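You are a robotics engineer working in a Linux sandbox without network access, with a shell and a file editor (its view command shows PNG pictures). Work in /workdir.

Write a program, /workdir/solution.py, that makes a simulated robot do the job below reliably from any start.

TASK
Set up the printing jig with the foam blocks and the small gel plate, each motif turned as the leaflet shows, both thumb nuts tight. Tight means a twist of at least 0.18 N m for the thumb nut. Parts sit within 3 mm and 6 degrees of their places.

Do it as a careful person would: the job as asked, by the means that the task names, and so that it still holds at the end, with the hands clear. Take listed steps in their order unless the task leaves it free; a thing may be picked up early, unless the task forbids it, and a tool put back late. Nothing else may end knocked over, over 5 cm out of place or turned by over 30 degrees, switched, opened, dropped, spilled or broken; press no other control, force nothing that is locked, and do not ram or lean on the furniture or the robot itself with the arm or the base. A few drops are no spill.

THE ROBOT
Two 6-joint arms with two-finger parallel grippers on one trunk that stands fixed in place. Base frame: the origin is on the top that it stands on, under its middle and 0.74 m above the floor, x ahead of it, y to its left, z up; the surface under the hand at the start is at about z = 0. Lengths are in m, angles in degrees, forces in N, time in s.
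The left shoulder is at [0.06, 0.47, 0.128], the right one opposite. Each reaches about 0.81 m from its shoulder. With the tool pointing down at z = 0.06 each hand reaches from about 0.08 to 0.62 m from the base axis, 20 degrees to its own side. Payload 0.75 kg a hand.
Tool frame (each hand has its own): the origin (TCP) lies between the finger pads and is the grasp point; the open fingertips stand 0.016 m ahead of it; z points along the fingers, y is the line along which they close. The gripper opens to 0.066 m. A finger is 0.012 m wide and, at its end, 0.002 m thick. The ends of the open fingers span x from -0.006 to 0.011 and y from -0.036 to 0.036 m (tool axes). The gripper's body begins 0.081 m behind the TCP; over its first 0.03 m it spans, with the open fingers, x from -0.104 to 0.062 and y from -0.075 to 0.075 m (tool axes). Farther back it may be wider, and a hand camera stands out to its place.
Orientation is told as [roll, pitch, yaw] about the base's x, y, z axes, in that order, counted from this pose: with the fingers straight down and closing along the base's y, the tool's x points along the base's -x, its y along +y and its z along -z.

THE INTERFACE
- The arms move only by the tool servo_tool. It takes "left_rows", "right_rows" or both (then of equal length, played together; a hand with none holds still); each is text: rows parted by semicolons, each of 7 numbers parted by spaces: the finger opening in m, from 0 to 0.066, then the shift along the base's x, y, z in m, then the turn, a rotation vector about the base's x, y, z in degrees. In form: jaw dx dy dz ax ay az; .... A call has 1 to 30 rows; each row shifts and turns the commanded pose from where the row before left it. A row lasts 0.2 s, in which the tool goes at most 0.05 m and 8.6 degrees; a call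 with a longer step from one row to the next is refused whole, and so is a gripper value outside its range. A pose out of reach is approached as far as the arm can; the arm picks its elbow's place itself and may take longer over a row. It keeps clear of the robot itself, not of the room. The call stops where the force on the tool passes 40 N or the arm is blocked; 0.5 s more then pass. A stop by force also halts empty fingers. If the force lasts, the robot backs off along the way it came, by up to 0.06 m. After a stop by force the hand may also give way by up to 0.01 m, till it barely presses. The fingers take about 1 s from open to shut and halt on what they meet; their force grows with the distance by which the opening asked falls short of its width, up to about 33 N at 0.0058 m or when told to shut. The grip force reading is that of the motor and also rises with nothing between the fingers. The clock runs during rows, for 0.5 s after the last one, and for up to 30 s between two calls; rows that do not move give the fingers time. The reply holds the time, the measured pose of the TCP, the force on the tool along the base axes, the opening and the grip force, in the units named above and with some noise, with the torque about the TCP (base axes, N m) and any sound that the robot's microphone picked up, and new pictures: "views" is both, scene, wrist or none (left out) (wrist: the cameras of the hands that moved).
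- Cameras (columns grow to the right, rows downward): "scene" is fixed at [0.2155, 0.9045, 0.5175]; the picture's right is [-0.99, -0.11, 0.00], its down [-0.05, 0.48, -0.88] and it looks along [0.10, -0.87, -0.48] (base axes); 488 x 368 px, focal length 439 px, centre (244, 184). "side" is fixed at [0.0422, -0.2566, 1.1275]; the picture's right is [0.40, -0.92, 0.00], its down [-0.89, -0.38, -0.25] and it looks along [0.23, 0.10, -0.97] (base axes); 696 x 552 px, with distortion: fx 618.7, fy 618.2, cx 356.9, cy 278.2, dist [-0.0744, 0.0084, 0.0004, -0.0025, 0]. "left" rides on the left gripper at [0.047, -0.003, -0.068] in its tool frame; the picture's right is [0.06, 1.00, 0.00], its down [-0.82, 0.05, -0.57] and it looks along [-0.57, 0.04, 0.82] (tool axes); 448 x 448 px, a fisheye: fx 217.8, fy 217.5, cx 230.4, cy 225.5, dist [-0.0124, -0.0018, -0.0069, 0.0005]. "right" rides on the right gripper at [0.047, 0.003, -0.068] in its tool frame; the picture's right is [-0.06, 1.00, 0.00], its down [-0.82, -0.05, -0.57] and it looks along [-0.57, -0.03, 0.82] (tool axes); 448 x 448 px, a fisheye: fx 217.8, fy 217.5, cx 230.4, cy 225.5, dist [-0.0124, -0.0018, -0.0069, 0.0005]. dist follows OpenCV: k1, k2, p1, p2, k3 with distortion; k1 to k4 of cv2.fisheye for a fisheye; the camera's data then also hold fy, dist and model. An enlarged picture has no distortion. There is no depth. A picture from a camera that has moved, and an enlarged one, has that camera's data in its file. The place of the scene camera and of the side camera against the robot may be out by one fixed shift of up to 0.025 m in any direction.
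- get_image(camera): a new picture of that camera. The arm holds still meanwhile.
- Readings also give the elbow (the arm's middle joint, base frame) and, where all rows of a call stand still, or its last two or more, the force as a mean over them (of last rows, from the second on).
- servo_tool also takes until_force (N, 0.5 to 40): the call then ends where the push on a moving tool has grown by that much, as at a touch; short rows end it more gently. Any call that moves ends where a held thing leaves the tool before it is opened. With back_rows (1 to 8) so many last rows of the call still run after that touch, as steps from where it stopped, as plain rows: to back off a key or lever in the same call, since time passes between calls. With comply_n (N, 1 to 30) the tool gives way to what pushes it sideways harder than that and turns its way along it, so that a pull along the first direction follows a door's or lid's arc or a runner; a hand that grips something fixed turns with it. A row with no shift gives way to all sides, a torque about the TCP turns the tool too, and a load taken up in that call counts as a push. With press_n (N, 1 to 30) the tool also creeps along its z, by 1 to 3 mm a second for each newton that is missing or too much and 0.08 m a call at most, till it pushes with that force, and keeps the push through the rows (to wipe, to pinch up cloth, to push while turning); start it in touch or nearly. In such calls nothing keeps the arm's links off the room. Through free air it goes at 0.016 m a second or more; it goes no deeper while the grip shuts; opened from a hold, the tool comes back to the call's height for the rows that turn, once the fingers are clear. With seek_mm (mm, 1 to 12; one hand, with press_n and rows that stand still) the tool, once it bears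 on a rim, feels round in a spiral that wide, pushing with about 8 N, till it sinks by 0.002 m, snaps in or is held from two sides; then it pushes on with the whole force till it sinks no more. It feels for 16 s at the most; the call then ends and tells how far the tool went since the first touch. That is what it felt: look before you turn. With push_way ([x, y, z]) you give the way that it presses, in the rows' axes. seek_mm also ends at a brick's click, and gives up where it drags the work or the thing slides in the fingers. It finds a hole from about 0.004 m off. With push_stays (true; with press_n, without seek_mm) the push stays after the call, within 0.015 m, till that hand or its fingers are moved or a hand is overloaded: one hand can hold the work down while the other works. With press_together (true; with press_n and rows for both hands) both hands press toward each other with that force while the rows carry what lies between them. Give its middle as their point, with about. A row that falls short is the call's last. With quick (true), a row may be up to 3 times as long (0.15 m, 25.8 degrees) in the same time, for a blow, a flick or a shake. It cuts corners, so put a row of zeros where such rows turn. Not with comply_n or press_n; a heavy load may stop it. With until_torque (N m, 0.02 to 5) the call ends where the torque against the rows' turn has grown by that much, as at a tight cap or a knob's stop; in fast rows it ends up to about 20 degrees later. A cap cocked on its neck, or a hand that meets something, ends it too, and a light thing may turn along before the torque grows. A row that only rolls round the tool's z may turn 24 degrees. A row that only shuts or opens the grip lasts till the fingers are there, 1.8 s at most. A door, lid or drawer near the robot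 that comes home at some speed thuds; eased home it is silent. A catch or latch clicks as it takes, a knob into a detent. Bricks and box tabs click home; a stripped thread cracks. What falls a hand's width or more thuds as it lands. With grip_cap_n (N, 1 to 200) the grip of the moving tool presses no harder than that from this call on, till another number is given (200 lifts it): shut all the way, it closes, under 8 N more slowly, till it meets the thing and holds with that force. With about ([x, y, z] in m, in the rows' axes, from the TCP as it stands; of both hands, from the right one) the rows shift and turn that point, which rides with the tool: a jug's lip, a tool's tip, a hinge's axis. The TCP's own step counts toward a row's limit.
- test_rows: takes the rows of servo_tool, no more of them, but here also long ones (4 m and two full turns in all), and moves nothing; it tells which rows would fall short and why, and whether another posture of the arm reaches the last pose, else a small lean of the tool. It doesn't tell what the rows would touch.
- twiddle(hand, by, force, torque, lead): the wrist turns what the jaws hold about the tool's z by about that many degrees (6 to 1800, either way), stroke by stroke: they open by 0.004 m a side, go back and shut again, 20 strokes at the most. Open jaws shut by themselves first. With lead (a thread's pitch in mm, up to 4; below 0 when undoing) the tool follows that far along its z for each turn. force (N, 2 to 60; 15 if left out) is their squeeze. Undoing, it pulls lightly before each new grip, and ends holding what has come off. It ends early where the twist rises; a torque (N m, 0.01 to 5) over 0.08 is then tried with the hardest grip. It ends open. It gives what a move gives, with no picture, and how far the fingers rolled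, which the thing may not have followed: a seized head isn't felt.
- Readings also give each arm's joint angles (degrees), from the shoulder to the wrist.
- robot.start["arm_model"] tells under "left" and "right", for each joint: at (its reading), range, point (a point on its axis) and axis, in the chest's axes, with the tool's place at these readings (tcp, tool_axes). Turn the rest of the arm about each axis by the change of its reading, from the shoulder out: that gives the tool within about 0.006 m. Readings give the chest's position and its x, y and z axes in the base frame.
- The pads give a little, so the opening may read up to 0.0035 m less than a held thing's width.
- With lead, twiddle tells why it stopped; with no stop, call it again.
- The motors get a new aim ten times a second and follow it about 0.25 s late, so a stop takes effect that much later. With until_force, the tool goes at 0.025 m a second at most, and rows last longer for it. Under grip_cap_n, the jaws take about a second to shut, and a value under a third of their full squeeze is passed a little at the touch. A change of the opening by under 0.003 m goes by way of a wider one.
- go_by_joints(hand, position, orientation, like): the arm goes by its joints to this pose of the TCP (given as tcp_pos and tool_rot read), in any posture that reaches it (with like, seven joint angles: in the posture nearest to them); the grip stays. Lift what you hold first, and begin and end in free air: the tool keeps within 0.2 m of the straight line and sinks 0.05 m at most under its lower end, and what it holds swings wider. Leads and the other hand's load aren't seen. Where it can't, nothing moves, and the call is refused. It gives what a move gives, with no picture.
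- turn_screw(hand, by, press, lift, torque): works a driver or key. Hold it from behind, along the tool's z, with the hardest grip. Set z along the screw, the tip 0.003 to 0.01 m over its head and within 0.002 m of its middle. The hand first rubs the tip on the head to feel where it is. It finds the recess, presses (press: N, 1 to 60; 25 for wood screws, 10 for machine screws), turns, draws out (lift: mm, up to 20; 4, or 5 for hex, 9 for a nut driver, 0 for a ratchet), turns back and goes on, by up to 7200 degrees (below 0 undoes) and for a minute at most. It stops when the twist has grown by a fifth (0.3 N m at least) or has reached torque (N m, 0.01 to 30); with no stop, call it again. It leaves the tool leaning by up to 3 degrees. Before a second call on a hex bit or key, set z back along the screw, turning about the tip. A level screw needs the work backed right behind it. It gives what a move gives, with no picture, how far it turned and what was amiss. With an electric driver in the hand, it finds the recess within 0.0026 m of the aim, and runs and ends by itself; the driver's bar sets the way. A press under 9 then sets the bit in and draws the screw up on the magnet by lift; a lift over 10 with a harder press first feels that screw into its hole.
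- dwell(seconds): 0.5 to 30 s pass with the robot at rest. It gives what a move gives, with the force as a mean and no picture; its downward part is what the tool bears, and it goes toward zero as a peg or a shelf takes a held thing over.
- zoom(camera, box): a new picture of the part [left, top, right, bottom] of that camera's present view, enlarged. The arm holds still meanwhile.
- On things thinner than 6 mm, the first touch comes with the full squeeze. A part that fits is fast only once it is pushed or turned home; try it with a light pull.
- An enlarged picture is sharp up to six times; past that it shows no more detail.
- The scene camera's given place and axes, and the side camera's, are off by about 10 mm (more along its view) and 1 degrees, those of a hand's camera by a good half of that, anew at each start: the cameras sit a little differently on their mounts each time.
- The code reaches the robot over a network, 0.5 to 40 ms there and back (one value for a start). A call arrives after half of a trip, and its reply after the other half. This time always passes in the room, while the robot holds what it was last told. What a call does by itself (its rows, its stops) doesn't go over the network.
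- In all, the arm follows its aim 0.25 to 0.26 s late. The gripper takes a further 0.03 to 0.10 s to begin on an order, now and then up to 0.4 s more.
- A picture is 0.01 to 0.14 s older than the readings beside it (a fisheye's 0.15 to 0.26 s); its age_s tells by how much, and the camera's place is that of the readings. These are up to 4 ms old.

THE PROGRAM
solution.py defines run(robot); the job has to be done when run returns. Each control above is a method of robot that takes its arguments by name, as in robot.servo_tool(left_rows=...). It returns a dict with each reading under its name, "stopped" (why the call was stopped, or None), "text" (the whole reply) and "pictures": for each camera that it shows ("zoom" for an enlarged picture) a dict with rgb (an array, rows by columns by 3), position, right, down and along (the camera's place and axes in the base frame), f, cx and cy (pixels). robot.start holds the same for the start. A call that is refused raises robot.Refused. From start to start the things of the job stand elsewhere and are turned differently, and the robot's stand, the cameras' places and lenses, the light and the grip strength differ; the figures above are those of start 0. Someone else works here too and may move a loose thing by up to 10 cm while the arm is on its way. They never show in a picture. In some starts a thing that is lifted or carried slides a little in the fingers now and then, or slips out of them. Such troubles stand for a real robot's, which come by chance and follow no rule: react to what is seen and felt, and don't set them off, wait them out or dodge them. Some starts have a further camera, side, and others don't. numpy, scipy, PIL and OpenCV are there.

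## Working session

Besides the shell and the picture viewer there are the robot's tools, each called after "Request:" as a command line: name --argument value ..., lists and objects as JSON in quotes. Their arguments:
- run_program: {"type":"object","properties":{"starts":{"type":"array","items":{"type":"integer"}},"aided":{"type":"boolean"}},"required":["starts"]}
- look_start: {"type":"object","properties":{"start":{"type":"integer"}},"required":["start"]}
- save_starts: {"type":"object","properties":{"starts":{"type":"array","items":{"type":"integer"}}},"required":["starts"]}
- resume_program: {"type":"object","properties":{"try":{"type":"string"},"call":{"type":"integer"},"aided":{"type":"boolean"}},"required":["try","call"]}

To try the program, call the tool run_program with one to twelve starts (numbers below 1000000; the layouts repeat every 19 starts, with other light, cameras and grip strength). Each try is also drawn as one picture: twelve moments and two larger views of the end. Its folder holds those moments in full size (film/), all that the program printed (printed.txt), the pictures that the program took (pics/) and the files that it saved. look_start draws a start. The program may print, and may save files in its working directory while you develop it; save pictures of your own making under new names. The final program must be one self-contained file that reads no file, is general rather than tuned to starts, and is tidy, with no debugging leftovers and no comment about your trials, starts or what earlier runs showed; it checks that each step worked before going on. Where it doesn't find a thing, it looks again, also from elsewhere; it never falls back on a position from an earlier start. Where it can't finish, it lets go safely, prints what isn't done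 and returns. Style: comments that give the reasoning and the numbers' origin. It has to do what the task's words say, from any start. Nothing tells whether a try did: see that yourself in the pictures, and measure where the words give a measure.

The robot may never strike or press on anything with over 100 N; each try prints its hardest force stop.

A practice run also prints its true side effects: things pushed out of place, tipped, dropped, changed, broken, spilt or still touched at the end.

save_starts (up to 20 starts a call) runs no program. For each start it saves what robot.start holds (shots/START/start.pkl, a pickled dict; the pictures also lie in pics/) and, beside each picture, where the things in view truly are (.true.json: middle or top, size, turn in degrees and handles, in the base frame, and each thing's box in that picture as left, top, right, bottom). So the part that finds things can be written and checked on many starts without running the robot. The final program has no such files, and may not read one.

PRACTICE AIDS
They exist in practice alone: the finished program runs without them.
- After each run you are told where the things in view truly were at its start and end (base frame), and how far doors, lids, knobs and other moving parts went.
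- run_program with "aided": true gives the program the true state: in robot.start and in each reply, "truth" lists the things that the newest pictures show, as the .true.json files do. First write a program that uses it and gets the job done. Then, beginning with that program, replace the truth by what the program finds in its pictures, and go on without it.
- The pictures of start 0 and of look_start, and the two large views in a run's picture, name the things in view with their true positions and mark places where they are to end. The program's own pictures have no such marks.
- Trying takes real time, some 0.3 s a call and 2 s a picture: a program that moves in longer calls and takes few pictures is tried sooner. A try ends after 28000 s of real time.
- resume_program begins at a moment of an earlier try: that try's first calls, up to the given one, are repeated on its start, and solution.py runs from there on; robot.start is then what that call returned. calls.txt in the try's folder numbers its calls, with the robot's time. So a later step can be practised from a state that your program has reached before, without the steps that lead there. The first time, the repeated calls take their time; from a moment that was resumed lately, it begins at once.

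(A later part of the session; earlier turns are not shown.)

Request:
run_program --starts '[20,22,23,25,27,28,30,31,32,34,36,37]'

```text
start 20: the program ran to its end; ended at 1061 s after 567 calls; force stops 0; side effects: none; picture: runs/029_start20/film.png
truly, at the start (base frame, m): printing jig middle [0.314, 0.002, 0.025], turned -90.0 degrees; pink heart block middle [0.232, 0.377, 0.017], turned 7.0 degrees; green tree block middle [0.436, 0.361, 0.017], turned -131.0 degrees; yellow house block middle [0.397, 0.277, 0.017], turned -166.0 degrees; blue fish block middle [0.161, 0.12, 0.017], turned -59.0 degrees; purple moon block middle [0.391, 0.198, 0.017], turned -91.0 degrees; orange boat block middle [0.304, 0.16, 0.017], turned 177.0 degrees; black lock bar middle [0.157, 0.273, 0.016], turned 50.0 degrees; small gel plate middle [0.266, 0.508, 0.015], turned -161.0 degrees; red paper frame middle [0.289, -0.318, 0.025], turned 171.0 degrees; thumb nut middle [0.173, -0.162, 0.014], turned 127.0 degrees; thumb nut middle [0.285, -0.506, 0.008], turned 9.0 degrees; white work board middle [0.423, 0.002, 0.007], turned -90.0 degrees; leaflet middle [0.572, 0.002, 0.139], turned -90.0 degrees
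truly, at the end (base frame, m): printing jig middle [0.313, 0.002, 0.025], turned -90.0 degrees; pink heart block middle [0.342, 0.059, 0.029], turned -90.0 degrees; green tree block middle [0.342, 0.02, 0.029], turned -90.0 degrees; yellow house block middle [0.303, 0.059, 0.029], turned -90.0 degrees; blue fish block middle [0.303, 0.02, 0.029], turned -90.0 degrees; purple moon block middle [0.262, 0.059, 0.029], turned -90.0 degrees; orange boat block middle [0.263, 0.02, 0.029], turned -90.0 degrees; black lock bar middle [0.301, 0.087, 0.028], turned -90.0 degrees; small gel plate middle [0.302, -0.057, 0.029], turned -90.0 degrees; red paper frame middle [0.313, 0.002, 0.041], turned -90.0 degrees; thumb nut middle [0.385, 0.082, 0.044], turned -151.0 degrees; thumb nut middle [0.385, -0.078, 0.044], turned -18.0 degrees; folded teal t-shirt middle [0.242, 0.736, 0.03], turned -89.0 degrees; folded teal t-shirt middle [0.248, 0.742, 0.01], turned -91.0 degrees; pink t-shirt middle [0.459, 0.752, 0.033]

start 22: the program ran to its end; ended at 1201 s after 631 calls; force stops 7, the hardest at 52 N; side effects: none; picture: runs/029_start22/film.png
truly, at the start (base frame, m): printing jig middle [0.379, -0.059, 0.025], turned -13.0 degrees; pink heart block middle [0.244, 0.132, 0.017], turned 87.0 degrees; green tree block middle [0.441, 0.14, 0.017], turned -76.0 degrees; yellow house block middle [0.504, 0.318, 0.017], turned -114.0 degrees; blue fish block middle [0.278, 0.303, 0.017], turned 138.0 degrees; purple moon block middle [0.316, 0.222, 0.017], turned 106.0 degrees; orange boat block middle [0.31, 0.146, 0.017], turned -158.0 degrees; black lock bar middle [0.377, 0.472, 0.01], turned 41.0 degrees; small gel plate middle [0.395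, 0.343, 0.017], turned -113.0 degrees; red paper frame middle [0.384, -0.31, 0.027], turned -90.0 degrees; thumb nut middle [0.552, -0.289, 0.014], turned -5.0 degrees; thumb nut middle [0.308, -0.522, 0.008], turned 179.0 degrees; white work board middle [0.473, -0.048, 0.007], turned -90.0 degrees; leaflet middle [0.622, -0.048, 0.139], turned -90.0 degrees
truly, at the end (base frame, m): printing jig middle [0.284, -0.002, 0.025], turned 36.0 degrees; pink heart block middle [0.22, -0.013, 0.029], turned 36.0 degrees; green tree block middle [0.252, 0.011, 0.029], turned 36.0 degrees; yellow house block middle [0.243, -0.045, 0.029], turned 36.0 degrees; blue fish block middle [0.275, -0.022, 0.029], turned 36.0 degrees; purple moon block middle [0.266, -0.078, 0.029], turned 36.0 degrees; orange boat block middle [0.298, -0.054, 0.029], turned 36.0 degrees; black lock bar middle [0.221, -0.062, 0.028], turned 36.0 degrees; small gel plate middle [0.338, 0.023, 0.029], turned 36.0 degrees; red paper frame middle [0.284, -0.003, 0.041], turned 36.0 degrees; thumb nut middle [0.306, 0.103, 0.046], turned 27.0 degrees; thumb nut middle [0.308, -0.522, 0.008], turned 179.0 degrees; folded teal t-shirt middle [0.292, 0.686, 0.03], turned -89.0 degrees; folded teal t-shirt middle [0.298, 0.691, 0.01], turned -91.0 degrees; pink t-shirt middle [0.509, 0.702, 0.033]
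Not done: nut, other nut. Stopped at the nut: stopped in row 4 (left hand): the force on the tool passed its limit at 52 N (the readings are from after the stop); the commanded pose is now the measured one.

start 23: the program ran to its end; ended at 194 s after 66 calls; force stops 0; side effects: none; picture: runs/029_start23/film.png
truly, at the start (base frame, m): printing jig middle [0.234, -0.045, 0.025], turned 80.0 degrees; pink heart block middle [0.077, 0.088, 0.011], turned -120.0 degrees; green tree block middle [0.291, 0.19, 0.017], turned 72.0 degrees; yellow house block middle [0.486, 0.285, 0.017], turned 136.0 degrees; blue fish block middle [0.387, -0.147, 0.017], turned -162.0 degrees; purple moon block middle [0.248, 0.256, 0.017], turned -83.0 degrees; orange boat block middle [0.478, 0.039, 0.017], turned 16.0 degrees; black lock bar middle [0.375, 0.381, 0.016], turned 58.0 degrees; small gel plate middle [0.383, 0.29, 0.017], turned -87.0 degrees; red paper frame middle [0.288, -0.319, 0.027], turned -87.0 degrees; thumb nut middle [0.448, -0.468, 0.014], turned -40.0 degrees; thumb nut middle [0.505, -0.43, 0.014], turned -14.0 degrees; white work board middle [0.473, -0.048, 0.007], turned -90.0 degrees; leaflet middle [0.622, -0.048, 0.139], turned -90.0 degrees
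truly, at the end (base frame, m): printing jig middle [0.234, -0.045, 0.025], turned 80.0 degrees; pink heart block middle [0.077, 0.088, 0.011], turned -120.0 degrees; green tree block middle [0.203, -0.059, 0.029], turned 80.0 degrees; yellow house block middle [0.486, 0.285, 0.017], turned 136.0 degrees; blue fish block middle [0.387, -0.147, 0.017], turned -162.0 degrees; purple moon block middle [0.248, 0.256, 0.017], turned -82.0 degrees; orange boat block middle [0.478, 0.039, 0.017], turned 16.0 degrees; black lock bar middle [0.375, 0.381, 0.016], turned 58.0 degrees; small gel plate middle [0.383, 0.29, 0.017], turned -87.0 degrees; red paper frame middle [0.288, -0.319, 0.027], turned -87.0 degrees; thumb nut middle [0.448, -0.468, 0.014], turned -40.0 degrees; thumb nut middle [0.505, -0.43, 0.014], turned -14.0 degrees; folded teal t-shirt middle [0.292, 0.686, 0.03], turned -89.0 degrees; folded teal t-shirt middle [0.298, 0.691, 0.01], turned -91.0 degrees; pink t-shirt middle [0.509, 0.702, 0.033]
Not done: heart, fish, house, boat, moon, bar, gel, frame, nut, other nut. Stopped at the heart: the right arm has no clear way to [0.073 0.093 0.062].

start 25: the program ran to its end; ended at 1127 s after 601 calls; force stops 0; side effects: none; picture: runs/029_start25/film.png
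truly, at the start (base frame, m): printing jig middle [0.364, -0.048, 0.025], turned -90.0 degrees; pink heart block middle [0.42, 0.462, 0.011], turned -64.0 degrees; green tree block middle [0.321, 0.276, 0.017], turned 178.0 degrees; yellow house block middle [0.241, 0.274, 0.017], turned 31.0 degrees; blue fish block middle [0.218, 0.029, 0.017], turned 28.0 degrees; purple moon block middle [0.223, 0.185, 0.017], turned -115.0 degrees; orange boat block middle [0.365, 0.199, 0.017], turned -72.0 degrees; black lock bar middle [0.275, 0.379, 0.016], turned -111.0 degrees; small gel plate middle [0.514, 0.307, 0.017], turned -72.0 degrees; red paper frame middle [0.384, -0.31, 0.027], turned -90.0 degrees; thumb nut middle [0.515, -0.468, 0.014], turned 144.0 degrees; thumb nut middle [0.276, -0.449, 0.014], turned -122.0 degrees; white work board middle [0.473, -0.048, 0.007], turned -90.0 degrees; leaflet middle [0.622, -0.048, 0.139], turned -90.0 degrees
truly, at the end (base frame, m): printing jig middle [0.364, -0.05, 0.025], turned -91.0 degrees; pink heart block middle [0.395, 0.007, 0.029], turned -91.0 degrees; green tree block middle [0.394, -0.033, 0.029], turned -91.0 degrees; yellow house block middle [0.355, 0.008, 0.029], turned -91.0 degrees; blue fish block middle [0.354, -0.032, 0.029], turned -91.0 degrees; purple moon block middle [0.315, 0.009, 0.029], turned -91.0 degrees; orange boat block middle [0.315, -0.031, 0.029], turned -91.0 degrees; black lock bar middle [0.356, 0.036, 0.028], turned 89.0 degrees; small gel plate middle [0.352, -0.108, 0.029], turned 89.0 degrees; red paper frame middle [0.365, -0.049, 0.041], turned -92.0 degrees; thumb nut middle [0.434, -0.132, 0.044], turned -34.0 degrees; thumb nut middle [0.438, 0.028, 0.044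], turned -46.0 degrees; folded teal t-shirt middle [0.292, 0.686, 0.03], turned -89.0 degrees

start 27: the program ran to its end; ended at 1067 s after 566 calls; force stops 0; side effects: none; picture: runs/029_start27/film.png
truly, at the start (base frame, m): printing jig middle [0.288, -0.058, 0.025], turned 98.0 degrees; pink heart block middle [0.511, 0.289, 0.017], turned 113.0 degrees; green tree block middle [0.207, 0.227, 0.017], turned 97.0 degrees; yellow house block middle [0.413, 0.194, 0.017], turned -143.0 degrees; blue fish block middle [0.321, 0.217, 0.017], turned -93.0 degrees; purple moon block middle [0.242, 0.291, 0.017], turned 173.0 degrees; orange boat block middle [0.442, -0.104, 0.017], turned -6.0 degrees; black lock bar middle [0.268, 0.423, 0.015], turned 115.0 degrees; small gel plate middle [0.457, 0.367, 0.017], turned 78.0 degrees; red paper frame middle [0.384, -0.31, 0.027], turned -90.0 degrees; thumb nut middle [0.249, -0.276, 0.014], turned -26.0 degrees; thumb nut middle [0.448, -0.451, 0.014], turned -22.0 degrees; white work board middle [0.473, -0.048, 0.007], turned -90.0 degrees; leaflet middle [0.622, -0.048, 0.139], turned -90.0 degrees
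truly, at the end (base frame, m): printing jig middle [0.287, -0.061, 0.025], turned 99.0 degrees; pink heart block middle [0.268, -0.122, 0.029], turned 99.0 degrees; green tree block middle [0.261, -0.083, 0.029], turned 99.0 degrees; yellow house block middle [0.308, -0.116, 0.029], turned 99.0 degrees; blue fish block middle [0.301, -0.077, 0.029], turned 99.0 degrees; purple moon block middle [0.347, -0.11, 0.029], turned 99.0 degrees; orange boat block middle [0.34, -0.071, 0.029], turned 99.0 degrees; black lock bar middle [0.312, -0.143, 0.028], turned 99.0 degrees; small gel plate middle [0.289, -0.001, 0.029], turned 99.0 degrees; red paper frame middle [0.287, -0.061, 0.041], turned 99.0 degrees; thumb nut middle [0.229, -0.151, 0.044], turned -176.0 degrees; thumb nut middle [0.204, 0.007, 0.044], turned 165.0 degrees; folded teal t-shirt middle [0.292, 0.686, 0.03], turned -89.0 degrees; folded teal t-shirt middle [0.298, 0.692, 0.01], turned -91.0 degrees; pink t-shirt middle [0.509, 0.702, 0.033]

start 28: the program ran to its end; ended at 1080 s after 586 calls; force stops 0; side effects: none; picture: runs/029_start28/film.png
truly, at the start (base frame, m): printing jig middle [0.211, -0.068, 0.025], turned -17.0 degrees; pink heart block middle [0.426, 0.073, 0.017], turned -166.0 degrees; green tree block middle [0.165, 0.123, 0.011], turned -83.0 degrees; yellow house block middle [0.308, 0.165, 0.017], turned 144.0 degrees; blue fish block middle [0.486, 0.358, 0.017], turned -14.0 degrees; purple moon block middle [0.279, 0.376, 0.017], turned 71.0 degrees; orange boat block middle [0.542, 0.208, 0.017], turned 31.0 degrees; black lock bar middle [0.478, 0.461, 0.01], turned 86.0 degrees; small gel plate middle [0.383, 0.332, 0.017], turned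 -71.0 degrees; red paper frame middle [0.384, -0.31, 0.027], turned -90.0 degrees; thumb nut middle [0.426, -0.161, 0.014], turned -150.0 degrees; thumb nut middle [0.305, -0.457, 0.014], turned 87.0 degrees; white work board middle [0.473, -0.048, 0.007], turned -90.0 degrees; leaflet middle [0.622, -0.048, 0.139], turned -90.0 degrees
truly, at the end (base frame, m): printing jig middle [0.211, -0.075, 0.025], turned -20.0 degrees; pink heart block middle [0.167, -0.027, 0.029], turned -20.0 degrees; green tree block middle [0.204, -0.041, 0.029], turned -20.0 degrees; yellow house block middle [0.153, -0.064, 0.029], turned -20.0 degrees; blue fish block middle [0.19, -0.078, 0.029], turned -20.0 degrees; purple moon block middle [0.139, -0.102, 0.029], turned -20.0 degrees; orange boat block middle [0.176, -0.117, 0.029], turned -20.0 degrees; black lock bar middle [0.127, -0.054, 0.028], turned -20.0 degrees; small gel plate middle [0.262, -0.106, 0.029], turned 160.0 degrees; red paper frame middle [0.211, -0.075, 0.041], turned -20.0 degrees; thumb nut middle [0.161, 0.02, 0.044], turned -3.0 degrees; thumb nut middle [0.311, -0.035, 0.044], turned 149.0 degrees; folded teal t-shirt middle [0.292, 0.686, 0.03], turned -89.0 degrees; folded teal t-shirt middle [0.298, 0.692, 0.01], turned -91.0 degrees; pink t-shirt middle [0.509, 0.702, 0.033]

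start 30: the program ran to its end; ended at 1031 s after 557 calls; force stops 0; side effects: none; picture: runs/029_start30/film.png
truly, at the start (base frame, m): printing jig middle [0.293, -0.067, 0.025], turned -1.0 degrees; pink heart block middle [0.328, 0.262, 0.017], turned -127.0 degrees; green tree block middle [0.261, 0.308, 0.017], turned 33.0 degrees; yellow house block middle [0.522, 0.319, 0.017], turned 59.0 degrees; blue fish block middle [0.463, 0.127, 0.017], turned 3.0 degrees; purple moon block middle [0.444, 0.433, 0.014], turned 73.0 degrees; orange boat block middle [0.453, -0.107, 0.017], turned 56.0 degrees; black lock bar middle [0.249, 0.165, 0.016], turned 125.0 degrees; small gel plate middle [0.324, 0.074, 0.017], turned -85.0 degrees; red paper frame middle [0.384, -0.31, 0.027], turned -90.0 degrees; thumb nut middle [0.274, -0.449, 0.014], turned -16.0 degrees; thumb nut middle [0.486, -0.557, 0.008], turned -44.0 degrees; white work board middle [0.473, -0.048, 0.007], turned -90.0 degrees; leaflet middle [0.622, -0.048, 0.139], turned -90.0 degrees
truly, at the end (base frame, m): printing jig middle [0.293, -0.071, 0.025], turned -2.0 degrees; pink heart block middle [0.236, -0.04, 0.029], turned -2.0 degrees; green tree block middle [0.276, -0.041, 0.029], turned -2.0 degrees; yellow house block middle [0.235, -0.08, 0.029], turned -2.0 degrees; blue fish block middle [0.275, -0.081, 0.029], turned -2.0 degrees; purple moon block middle [0.234, -0.12, 0.029], turned -2.0 degrees; orange boat block middle [0.273, -0.122, 0.029], turned -2.0 degrees; black lock bar middle [0.207, -0.08, 0.028], turned 178.0 degrees; small gel plate middle [0.351, -0.084, 0.029], turned 178.0 degrees; red paper frame middle [0.293, -0.072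, 0.041], turned -2.0 degrees; thumb nut middle [0.375, -0.002, 0.044], turned -159.0 degrees; thumb nut middle [0.216, 0.003, 0.044], turned 103.0 degrees; folded teal t-shirt middle [0.292, 0.686, 0.03], turned -89.0 degrees; folded teal t-shirt middle [0.298, 0.691, 0.01], turned -91.0 degrees; pink t-shirt middle [0.509, 0.702, 0.033]

start 31: the program ran to its end; ended at 830 s after 422 calls; force stops 0; side effects: none; picture: runs/029_start31/film.png
truly, at the start (base frame, m): printing jig middle [0.249, 0.011, 0.025], turned 7.0 degrees; pink heart block middle [0.341, 0.226, 0.017], turned 85.0 degrees; green tree block middle [0.225, 0.37, 0.017], turned 75.0 degrees; yellow house block middle [0.192, 0.287, 0.017], turned -166.0 degrees; blue fish block middle [0.159, 0.222, 0.017], turned 127.0 degrees; purple moon block middle [0.389, 0.482, 0.014], turned 6.0 degrees; orange boat block middle [0.295, 0.478, 0.015], turned 57.0 degrees; black lock bar middle [0.357, 0.15, 0.016], turned -88.0 degrees; small gel plate middle [0.38, 0.335, 0.017], turned -78.0 degrees; red paper frame middle [0.179, -0.253, 0.019], turned -141.0 degrees; thumb nut middle [0.474, -0.412, 0.014], turned -39.0 degrees; thumb nut middle [0.454, -0.273, 0.014], turned 109.0 degrees; folded teal t-shirt middle [0.242, 0.736, 0.03], turned -89.0 degrees; pink t-shirt middle [0.459, 0.752, 0.033]; folded teal t-shirt middle [0.248, 0.741, 0.01], turned -91.0 degrees
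truly, at the end (base frame, m): printing jig middle [0.248, 0.012, 0.025], turned 8.0 degrees; pink heart block middle [0.186, 0.033, 0.029], turned 8.0 degrees; green tree block middle [0.225, 0.038, 0.029], turned 8.0 degrees; yellow house block middle [0.192, -0.007, 0.029], turned 8.0 degrees; blue fish block middle [0.231, -0.001, 0.029], turned 8.0 degrees; purple moon block middle [0.198, -0.047, 0.029], turned 8.0 degrees; orange boat block middle [0.237, -0.042, 0.029], turned 8.0 degrees; black lock bar middle [0.164, -0.012, 0.028], turned 8.0 degrees; small gel plate middle [0.307, 0.009, 0.029], turned 8.0 degrees; red paper frame middle [0.247, 0.012, 0.041], turned 8.0 degrees; thumb nut middle [0.317, 0.094, 0.044], turned -126.0 degrees; thumb nut middle [0.149, 0.064, 0.045], turned -54.0 degrees; folded teal t-shirt middle [0.242, 0.736, 0.03], turned -89.0 degrees; folded teal t-shirt middle [0.248, 0.741, 0.01], turned -91.0 degrees; pink t-shirt middle [0.459, 0.752, 0.033]
Not done: other nut. Stopped at the other nut: the right arm has no clear way to [ 0.102 -0.02   0.042].

start 32: the program ran to its end; ended at 426 s after 208 calls; force stops 0; side effects: none; picture: runs/029_start32/film.png
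truly, at the start (base frame, m): printing jig middle [0.314, 0.002, 0.025], turned -90.0 degrees; pink heart block middle [0.31, 0.34, 0.017], turned 97.0 degrees; green tree block middle [0.228, 0.259, 0.017], turned 53.0 degrees; yellow house block middle [0.338, 0.262, 0.017], turned -175.0 degrees; blue fish block middle [0.172, 0.141, 0.017], turned 90.0 degrees; purple moon block middle [0.164, 0.06, 0.017], turned -68.0 degrees; orange boat block middle [0.195, 0.367, 0.017], turned -176.0 degrees; black lock bar middle [0.457, 0.463, 0.016], turned -168.0 degrees; small gel plate middle [0.304, 0.496, 0.015], turned -22.0 degrees; red paper frame middle [0.201, -0.273, 0.023], turned -145.0 degrees; thumb nut middle [0.43, -0.434, 0.014], turned -152.0 degrees; thumb nut middle [0.466, -0.341, 0.014], turned -90.0 degrees; white work board middle [0.423, 0.002, 0.007], turned -90.0 degrees; leaflet middle [0.572, 0.002, 0.139], turned -90.0 degrees
truly, at the end (base frame, m): printing jig middle [0.314, 0.002, 0.025], turned -90.0 degrees; pink heart block middle [0.344, 0.059, 0.029], turned -90.0 degrees; green tree block middle [0.344, 0.02, 0.029], turned -90.0 degrees; yellow house block middle [0.304, 0.059, 0.029], turned -90.0 degrees; blue fish block middle [0.304, 0.02, 0.029], turned -90.0 degrees; purple moon block middle [0.264, 0.059, 0.029], turned -90.0 degrees; orange boat block middle [0.265, 0.02, 0.029], turned -90.0 degrees; black lock bar middle [0.304, 0.087, 0.028], turned 90.0 degrees; small gel plate middle [0.304, -0.057, 0.029], turned -90.0 degrees; red paper frame middle [0.201, -0.273, 0.023], turned -145.0 degrees; thumb nut middle [0.43, -0.434, 0.014], turned -152.0 degrees; thumb nut middle [0.466, -0.341, 0.014], turned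 -90.0 degrees; folded teal t-shirt middle [0.242, 0.736, 0.03], turned -89.0 degrees; folded teal t-shirt middle [0.248, 0.741, 0.01], turned -91.0 degrees; pink t-shirt middle [0.459, 0.752, 0.033]
Not done: frame, nut, other nut. Stopped at the frame: the right arm has no clear way to [ 0.25  -0.328  0.069].

start 34: the program ran to its end; ended at 1057 s after 579 calls; force stops 0; side effects: none; picture: runs/029_start34/film.png
truly, at the start (base frame, m): printing jig middle [0.314, 0.002, 0.025], turned -90.0 degrees; pink heart block middle [0.413, 0.252, 0.017], turned -86.0 degrees; green tree block middle [0.437, 0.364, 0.017], turned -32.0 degrees; yellow house block middle [0.188, 0.193, 0.017], turned -153.0 degrees; blue fish block middle [0.413, 0.177, 0.017], turned 3.0 degrees; purple moon block middle [0.483, 0.261, 0.017], turned 80.0 degrees; orange boat block middle [0.333, 0.177, 0.017], turned -88.0 degrees; black lock bar middle [0.275, 0.451, 0.016], turned 73.0 degrees; small gel plate middle [0.267, 0.327, 0.017], turned -96.0 degrees; red paper frame middle [0.196, -0.276, 0.023], turned -12.0 degrees; thumb nut middle [0.408, -0.186, 0.014], turned -174.0 degrees; thumb nut middle [0.417, -0.44, 0.014], turned 8.0 degrees; white work board middle [0.423, 0.002, 0.007], turned -90.0 degrees; leaflet middle [0.572, 0.002, 0.139], turned -90.0 degrees
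truly, at the end (base frame, m): printing jig middle [0.314, 0.002, 0.025], turned -90.0 degrees; pink heart block middle [0.343, 0.06, 0.029], turned -90.0 degrees; green tree block middle [0.343, 0.021, 0.029], turned -90.0 degrees; yellow house block middle [0.303, 0.06, 0.029], turned -90.0 degrees; blue fish block middle [0.304, 0.021, 0.029], turned -90.0 degrees; purple moon block middle [0.263, 0.06, 0.029], turned -90.0 degrees; orange boat block middle [0.264, 0.02, 0.029], turned -90.0 degrees; black lock bar middle [0.303, 0.088, 0.028], turned -90.0 degrees; small gel plate middle [0.304, -0.056, 0.029], turned -90.0 degrees; red paper frame middle [0.315, 0.003, 0.041], turned -90.0 degrees; thumb nut middle [0.386, -0.077, 0.044], turned -158.0 degrees; thumb nut middle [0.385, 0.083, 0.044], turned 92.0 degrees; folded teal t-shirt middle [0.242, 0.736, 0.03], turned -89.0 degrees; folded teal t-shirt middle [0.248, 0.742, 0.01], turned -91.0 degrees

start 36: the program ran to its end; ended at 1115 s after 596 calls; force stops 0; side effects: none; picture: runs/029_start36/film.png
truly, at the start (base frame, m): printing jig middle [0.224, 0.01, 0.025], turned -109.0 degrees; pink heart block middle [0.228, 0.238, 0.017], turned 172.0 degrees; green tree block middle [0.395, -0.05, 0.017], turned -153.0 degrees; yellow house block middle [0.448, 0.406, 0.017], turned -94.0 degrees; blue fish block middle [0.295, 0.337, 0.017], turned -27.0 degrees; purple moon block middle [0.231, 0.412, 0.017], turned 14.0 degrees; orange boat block middle [0.435, 0.319, 0.017], turned -18.0 degrees; black lock bar middle [0.367, 0.391, 0.016], turned 13.0 degrees; small gel plate middle [0.107, 0.301, 0.015], turned -58.0 degrees; red paper frame middle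 [0.173, -0.265, 0.021], turned -166.0 degrees; thumb nut middle [0.431, -0.229, 0.014], turned 89.0 degrees; thumb nut middle [0.436, -0.515, 0.008], turned 66.0 degrees; white work board middle [0.423, 0.002, 0.007], turned -90.0 degrees; leaflet middle [0.572, 0.002, 0.139], turned -90.0 degrees
truly, at the end (base frame, m): printing jig middle [0.223, 0.01, 0.025], turned -111.0 degrees; pink heart block middle [0.271, 0.053, 0.029], turned -111.0 degrees; green tree block middle [0.257, 0.016, 0.029], turned -111.0 degrees; yellow house block middle [0.234, 0.068, 0.029], turned -111.0 degrees; blue fish block middle [0.22, 0.03, 0.029], turned -111.0 degrees; purple moon block middle [0.196, 0.082, 0.029], turned -111.0 degrees; orange boat block middle [0.183, 0.044, 0.029], turned -111.0 degrees; black lock bar middle [0.244, 0.093, 0.028], turned -111.0 degrees; small gel plate middle [0.192, -0.042, 0.029], turned 69.0 degrees; red paper frame middle [0.224, 0.01, 0.041], turned -110.0 degrees; thumb nut middle [0.262, -0.091, 0.044], turned -160.0 degrees; thumb nut middle [0.319, 0.059, 0.044], turned -22.0 degrees; folded teal t-shirt middle [0.242, 0.736, 0.03], turned -89.0 degrees; folded teal t-shirt middle [0.248, 0.741, 0.01], turned -91.0 degrees; pink t-shirt middle [0.459, 0.752, 0.033]

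start 37: the program ran to its end; ended at 1189 s after 638 calls; force stops 0; side effects: none; picture: runs/029_start37/film.png
truly, at the start (base frame, m): printing jig middle [0.364, -0.048, 0.025], turned -90.0 degrees; pink heart block middle [0.343, 0.385, 0.017], turned -86.0 degrees; green tree block middle [0.36, 0.229, 0.017], turned 119.0 degrees; yellow house block middle [0.451, 0.466, 0.011], turned 52.0 degrees; blue fish block middle [0.439, 0.116, 0.017], turned -80.0 degrees; purple moon block middle [0.538, 0.232, 0.017], turned 151.0 degrees; orange boat block middle [0.119, 0.038, 0.011], turned -112.0 degrees; black lock bar middle [0.511, 0.322, 0.016], turned 59.0 degrees; small gel plate middle [0.332, 0.299, 0.017], turned 93.0 degrees; red paper frame middle [0.514, -0.446, 0.024], turned 44.0 degrees; thumb nut middle [0.253, -0.412, 0.014], turned 168.0 degrees; thumb nut middle [0.253, -0.324, 0.014], turned 169.0 degrees; white work board middle [0.473, -0.048, 0.007], turned -90.0 degrees; leaflet middle [0.622, -0.048, 0.139], turned -90.0 degrees
truly, at the end (base frame, m): printing jig middle [0.363, -0.049, 0.025], turned -91.0 degrees; pink heart block middle [0.394, 0.008, 0.029], turned -91.0 degrees; green tree block middle [0.393, -0.032, 0.029], turned -91.0 degrees; yellow house block middle [0.354, 0.009, 0.029], turned -91.0 degrees; blue fish block middle [0.354, -0.031, 0.029], turned -91.0 degrees; purple moon block middle [0.314, 0.009, 0.029], turned -91.0 degrees; orange boat block middle [0.312, -0.031, 0.029], turned -91.0 degrees; black lock bar middle [0.355, 0.036, 0.028], turned -90.0 degrees; small gel plate middle [0.352, -0.107, 0.029], turned -91.0 degrees; red paper frame middle [0.363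, -0.05, 0.041], turned -91.0 degrees; thumb nut middle [0.436, 0.03, 0.044], turned -125.0 degrees; thumb nut middle [0.434, -0.13, 0.044], turned 7.0 degrees; folded teal t-shirt middle [0.292, 0.686, 0.03], turned -89.0 degrees; pink t-shirt middle [0.509, 0.702, 0.033]
```

```bash
cd /workdir; ls; ls src dev; wc -l src/*; cat log.sh
```

```text
build.py
dev
log.sh
pics
res.sh
runs
shots
solution.py
src
src_old_025
src_old_028
start0
dev:
_main.py
base0.py
cal1.pkl
cal1.py
cal2.py
cal3.py
cal4.py
cal5.pkl
cal5.py
cal6.py
col.py
core.py
dbg.py
fing.pkl
fing1.py
fing2.py
fing3.pkl
fing3.py
fr1.py
fr2.py
fr3.py
jigfit.pkl
kin0.py
leaf.png
leaf.py
lib.py
m_bar.py
m_blk.py
m_blk2.py
m_blk3.py
m_fn.py
m_frame.py
m_gel.py
m_gel2.py
m_gel3.py
m_jig.pkl
m_jig.py
m_jig2.py
m_rest.py
m_scene0.jpg
m_scene10.jpg
m_side0.jpg
m_side10.jpg
main1.py
main_meas.py
main_nut.py
main_nut2.py
main_res.py
main_seek.py
main_survey.py
meas_jig.py
mont.py
motif.pkl
param.py
s.png
s1.png
s2.png
sheet.py
show.py
sv.pkl
t1.py
t10.py
t11.py
t12.py
t13.py
t14.py
t2.py
t3.pkl
t3.py
t4.py
t5.py
t6.py
t7.py
t8.py
t9.py
truth.pkl
truth.py
vis0.py

src:
10_geom.py
15_setback.py
20_shapes.py
30_vision.py
40_arm.py
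50_parts.py
55_calib.py
60_scene.py
65_plan.py
70_moves.py
75_fitting.py
90_main.py
   93 src/10_geom.py
    4 src/15_setback.py
  183 src/20_shapes.py
  227 src/30_vision.py
  217 src/40_arm.py
  125 src/50_parts.py
   34 src/55_calib.py
  109 src/60_scene.py
  167 src/65_plan.py
  247 src/70_moves.py
  306 src/75_fitting.py
   18 src/90_main.py
 1730 total
#!/bin/sh
# log.sh run_dir_prefix [grep -E pattern] [from call] [to call]
d=$(ls -d /workdir/runs/$1* | head -1)
[ -d /workdir/runs/$1 ] && d=/workdir/runs/$1
sed 's/np.float64//g; s/  */ /g; s/\[ /[/g; s/ \]/]/g' $d/say.txt | grep -E "${2:-.}" | awk -v a=${3:-0} -v b=${4:-99999} '{c=substr($1,2)+0; if(c>=a&&c<=b)print}' | cut -c1-170
```

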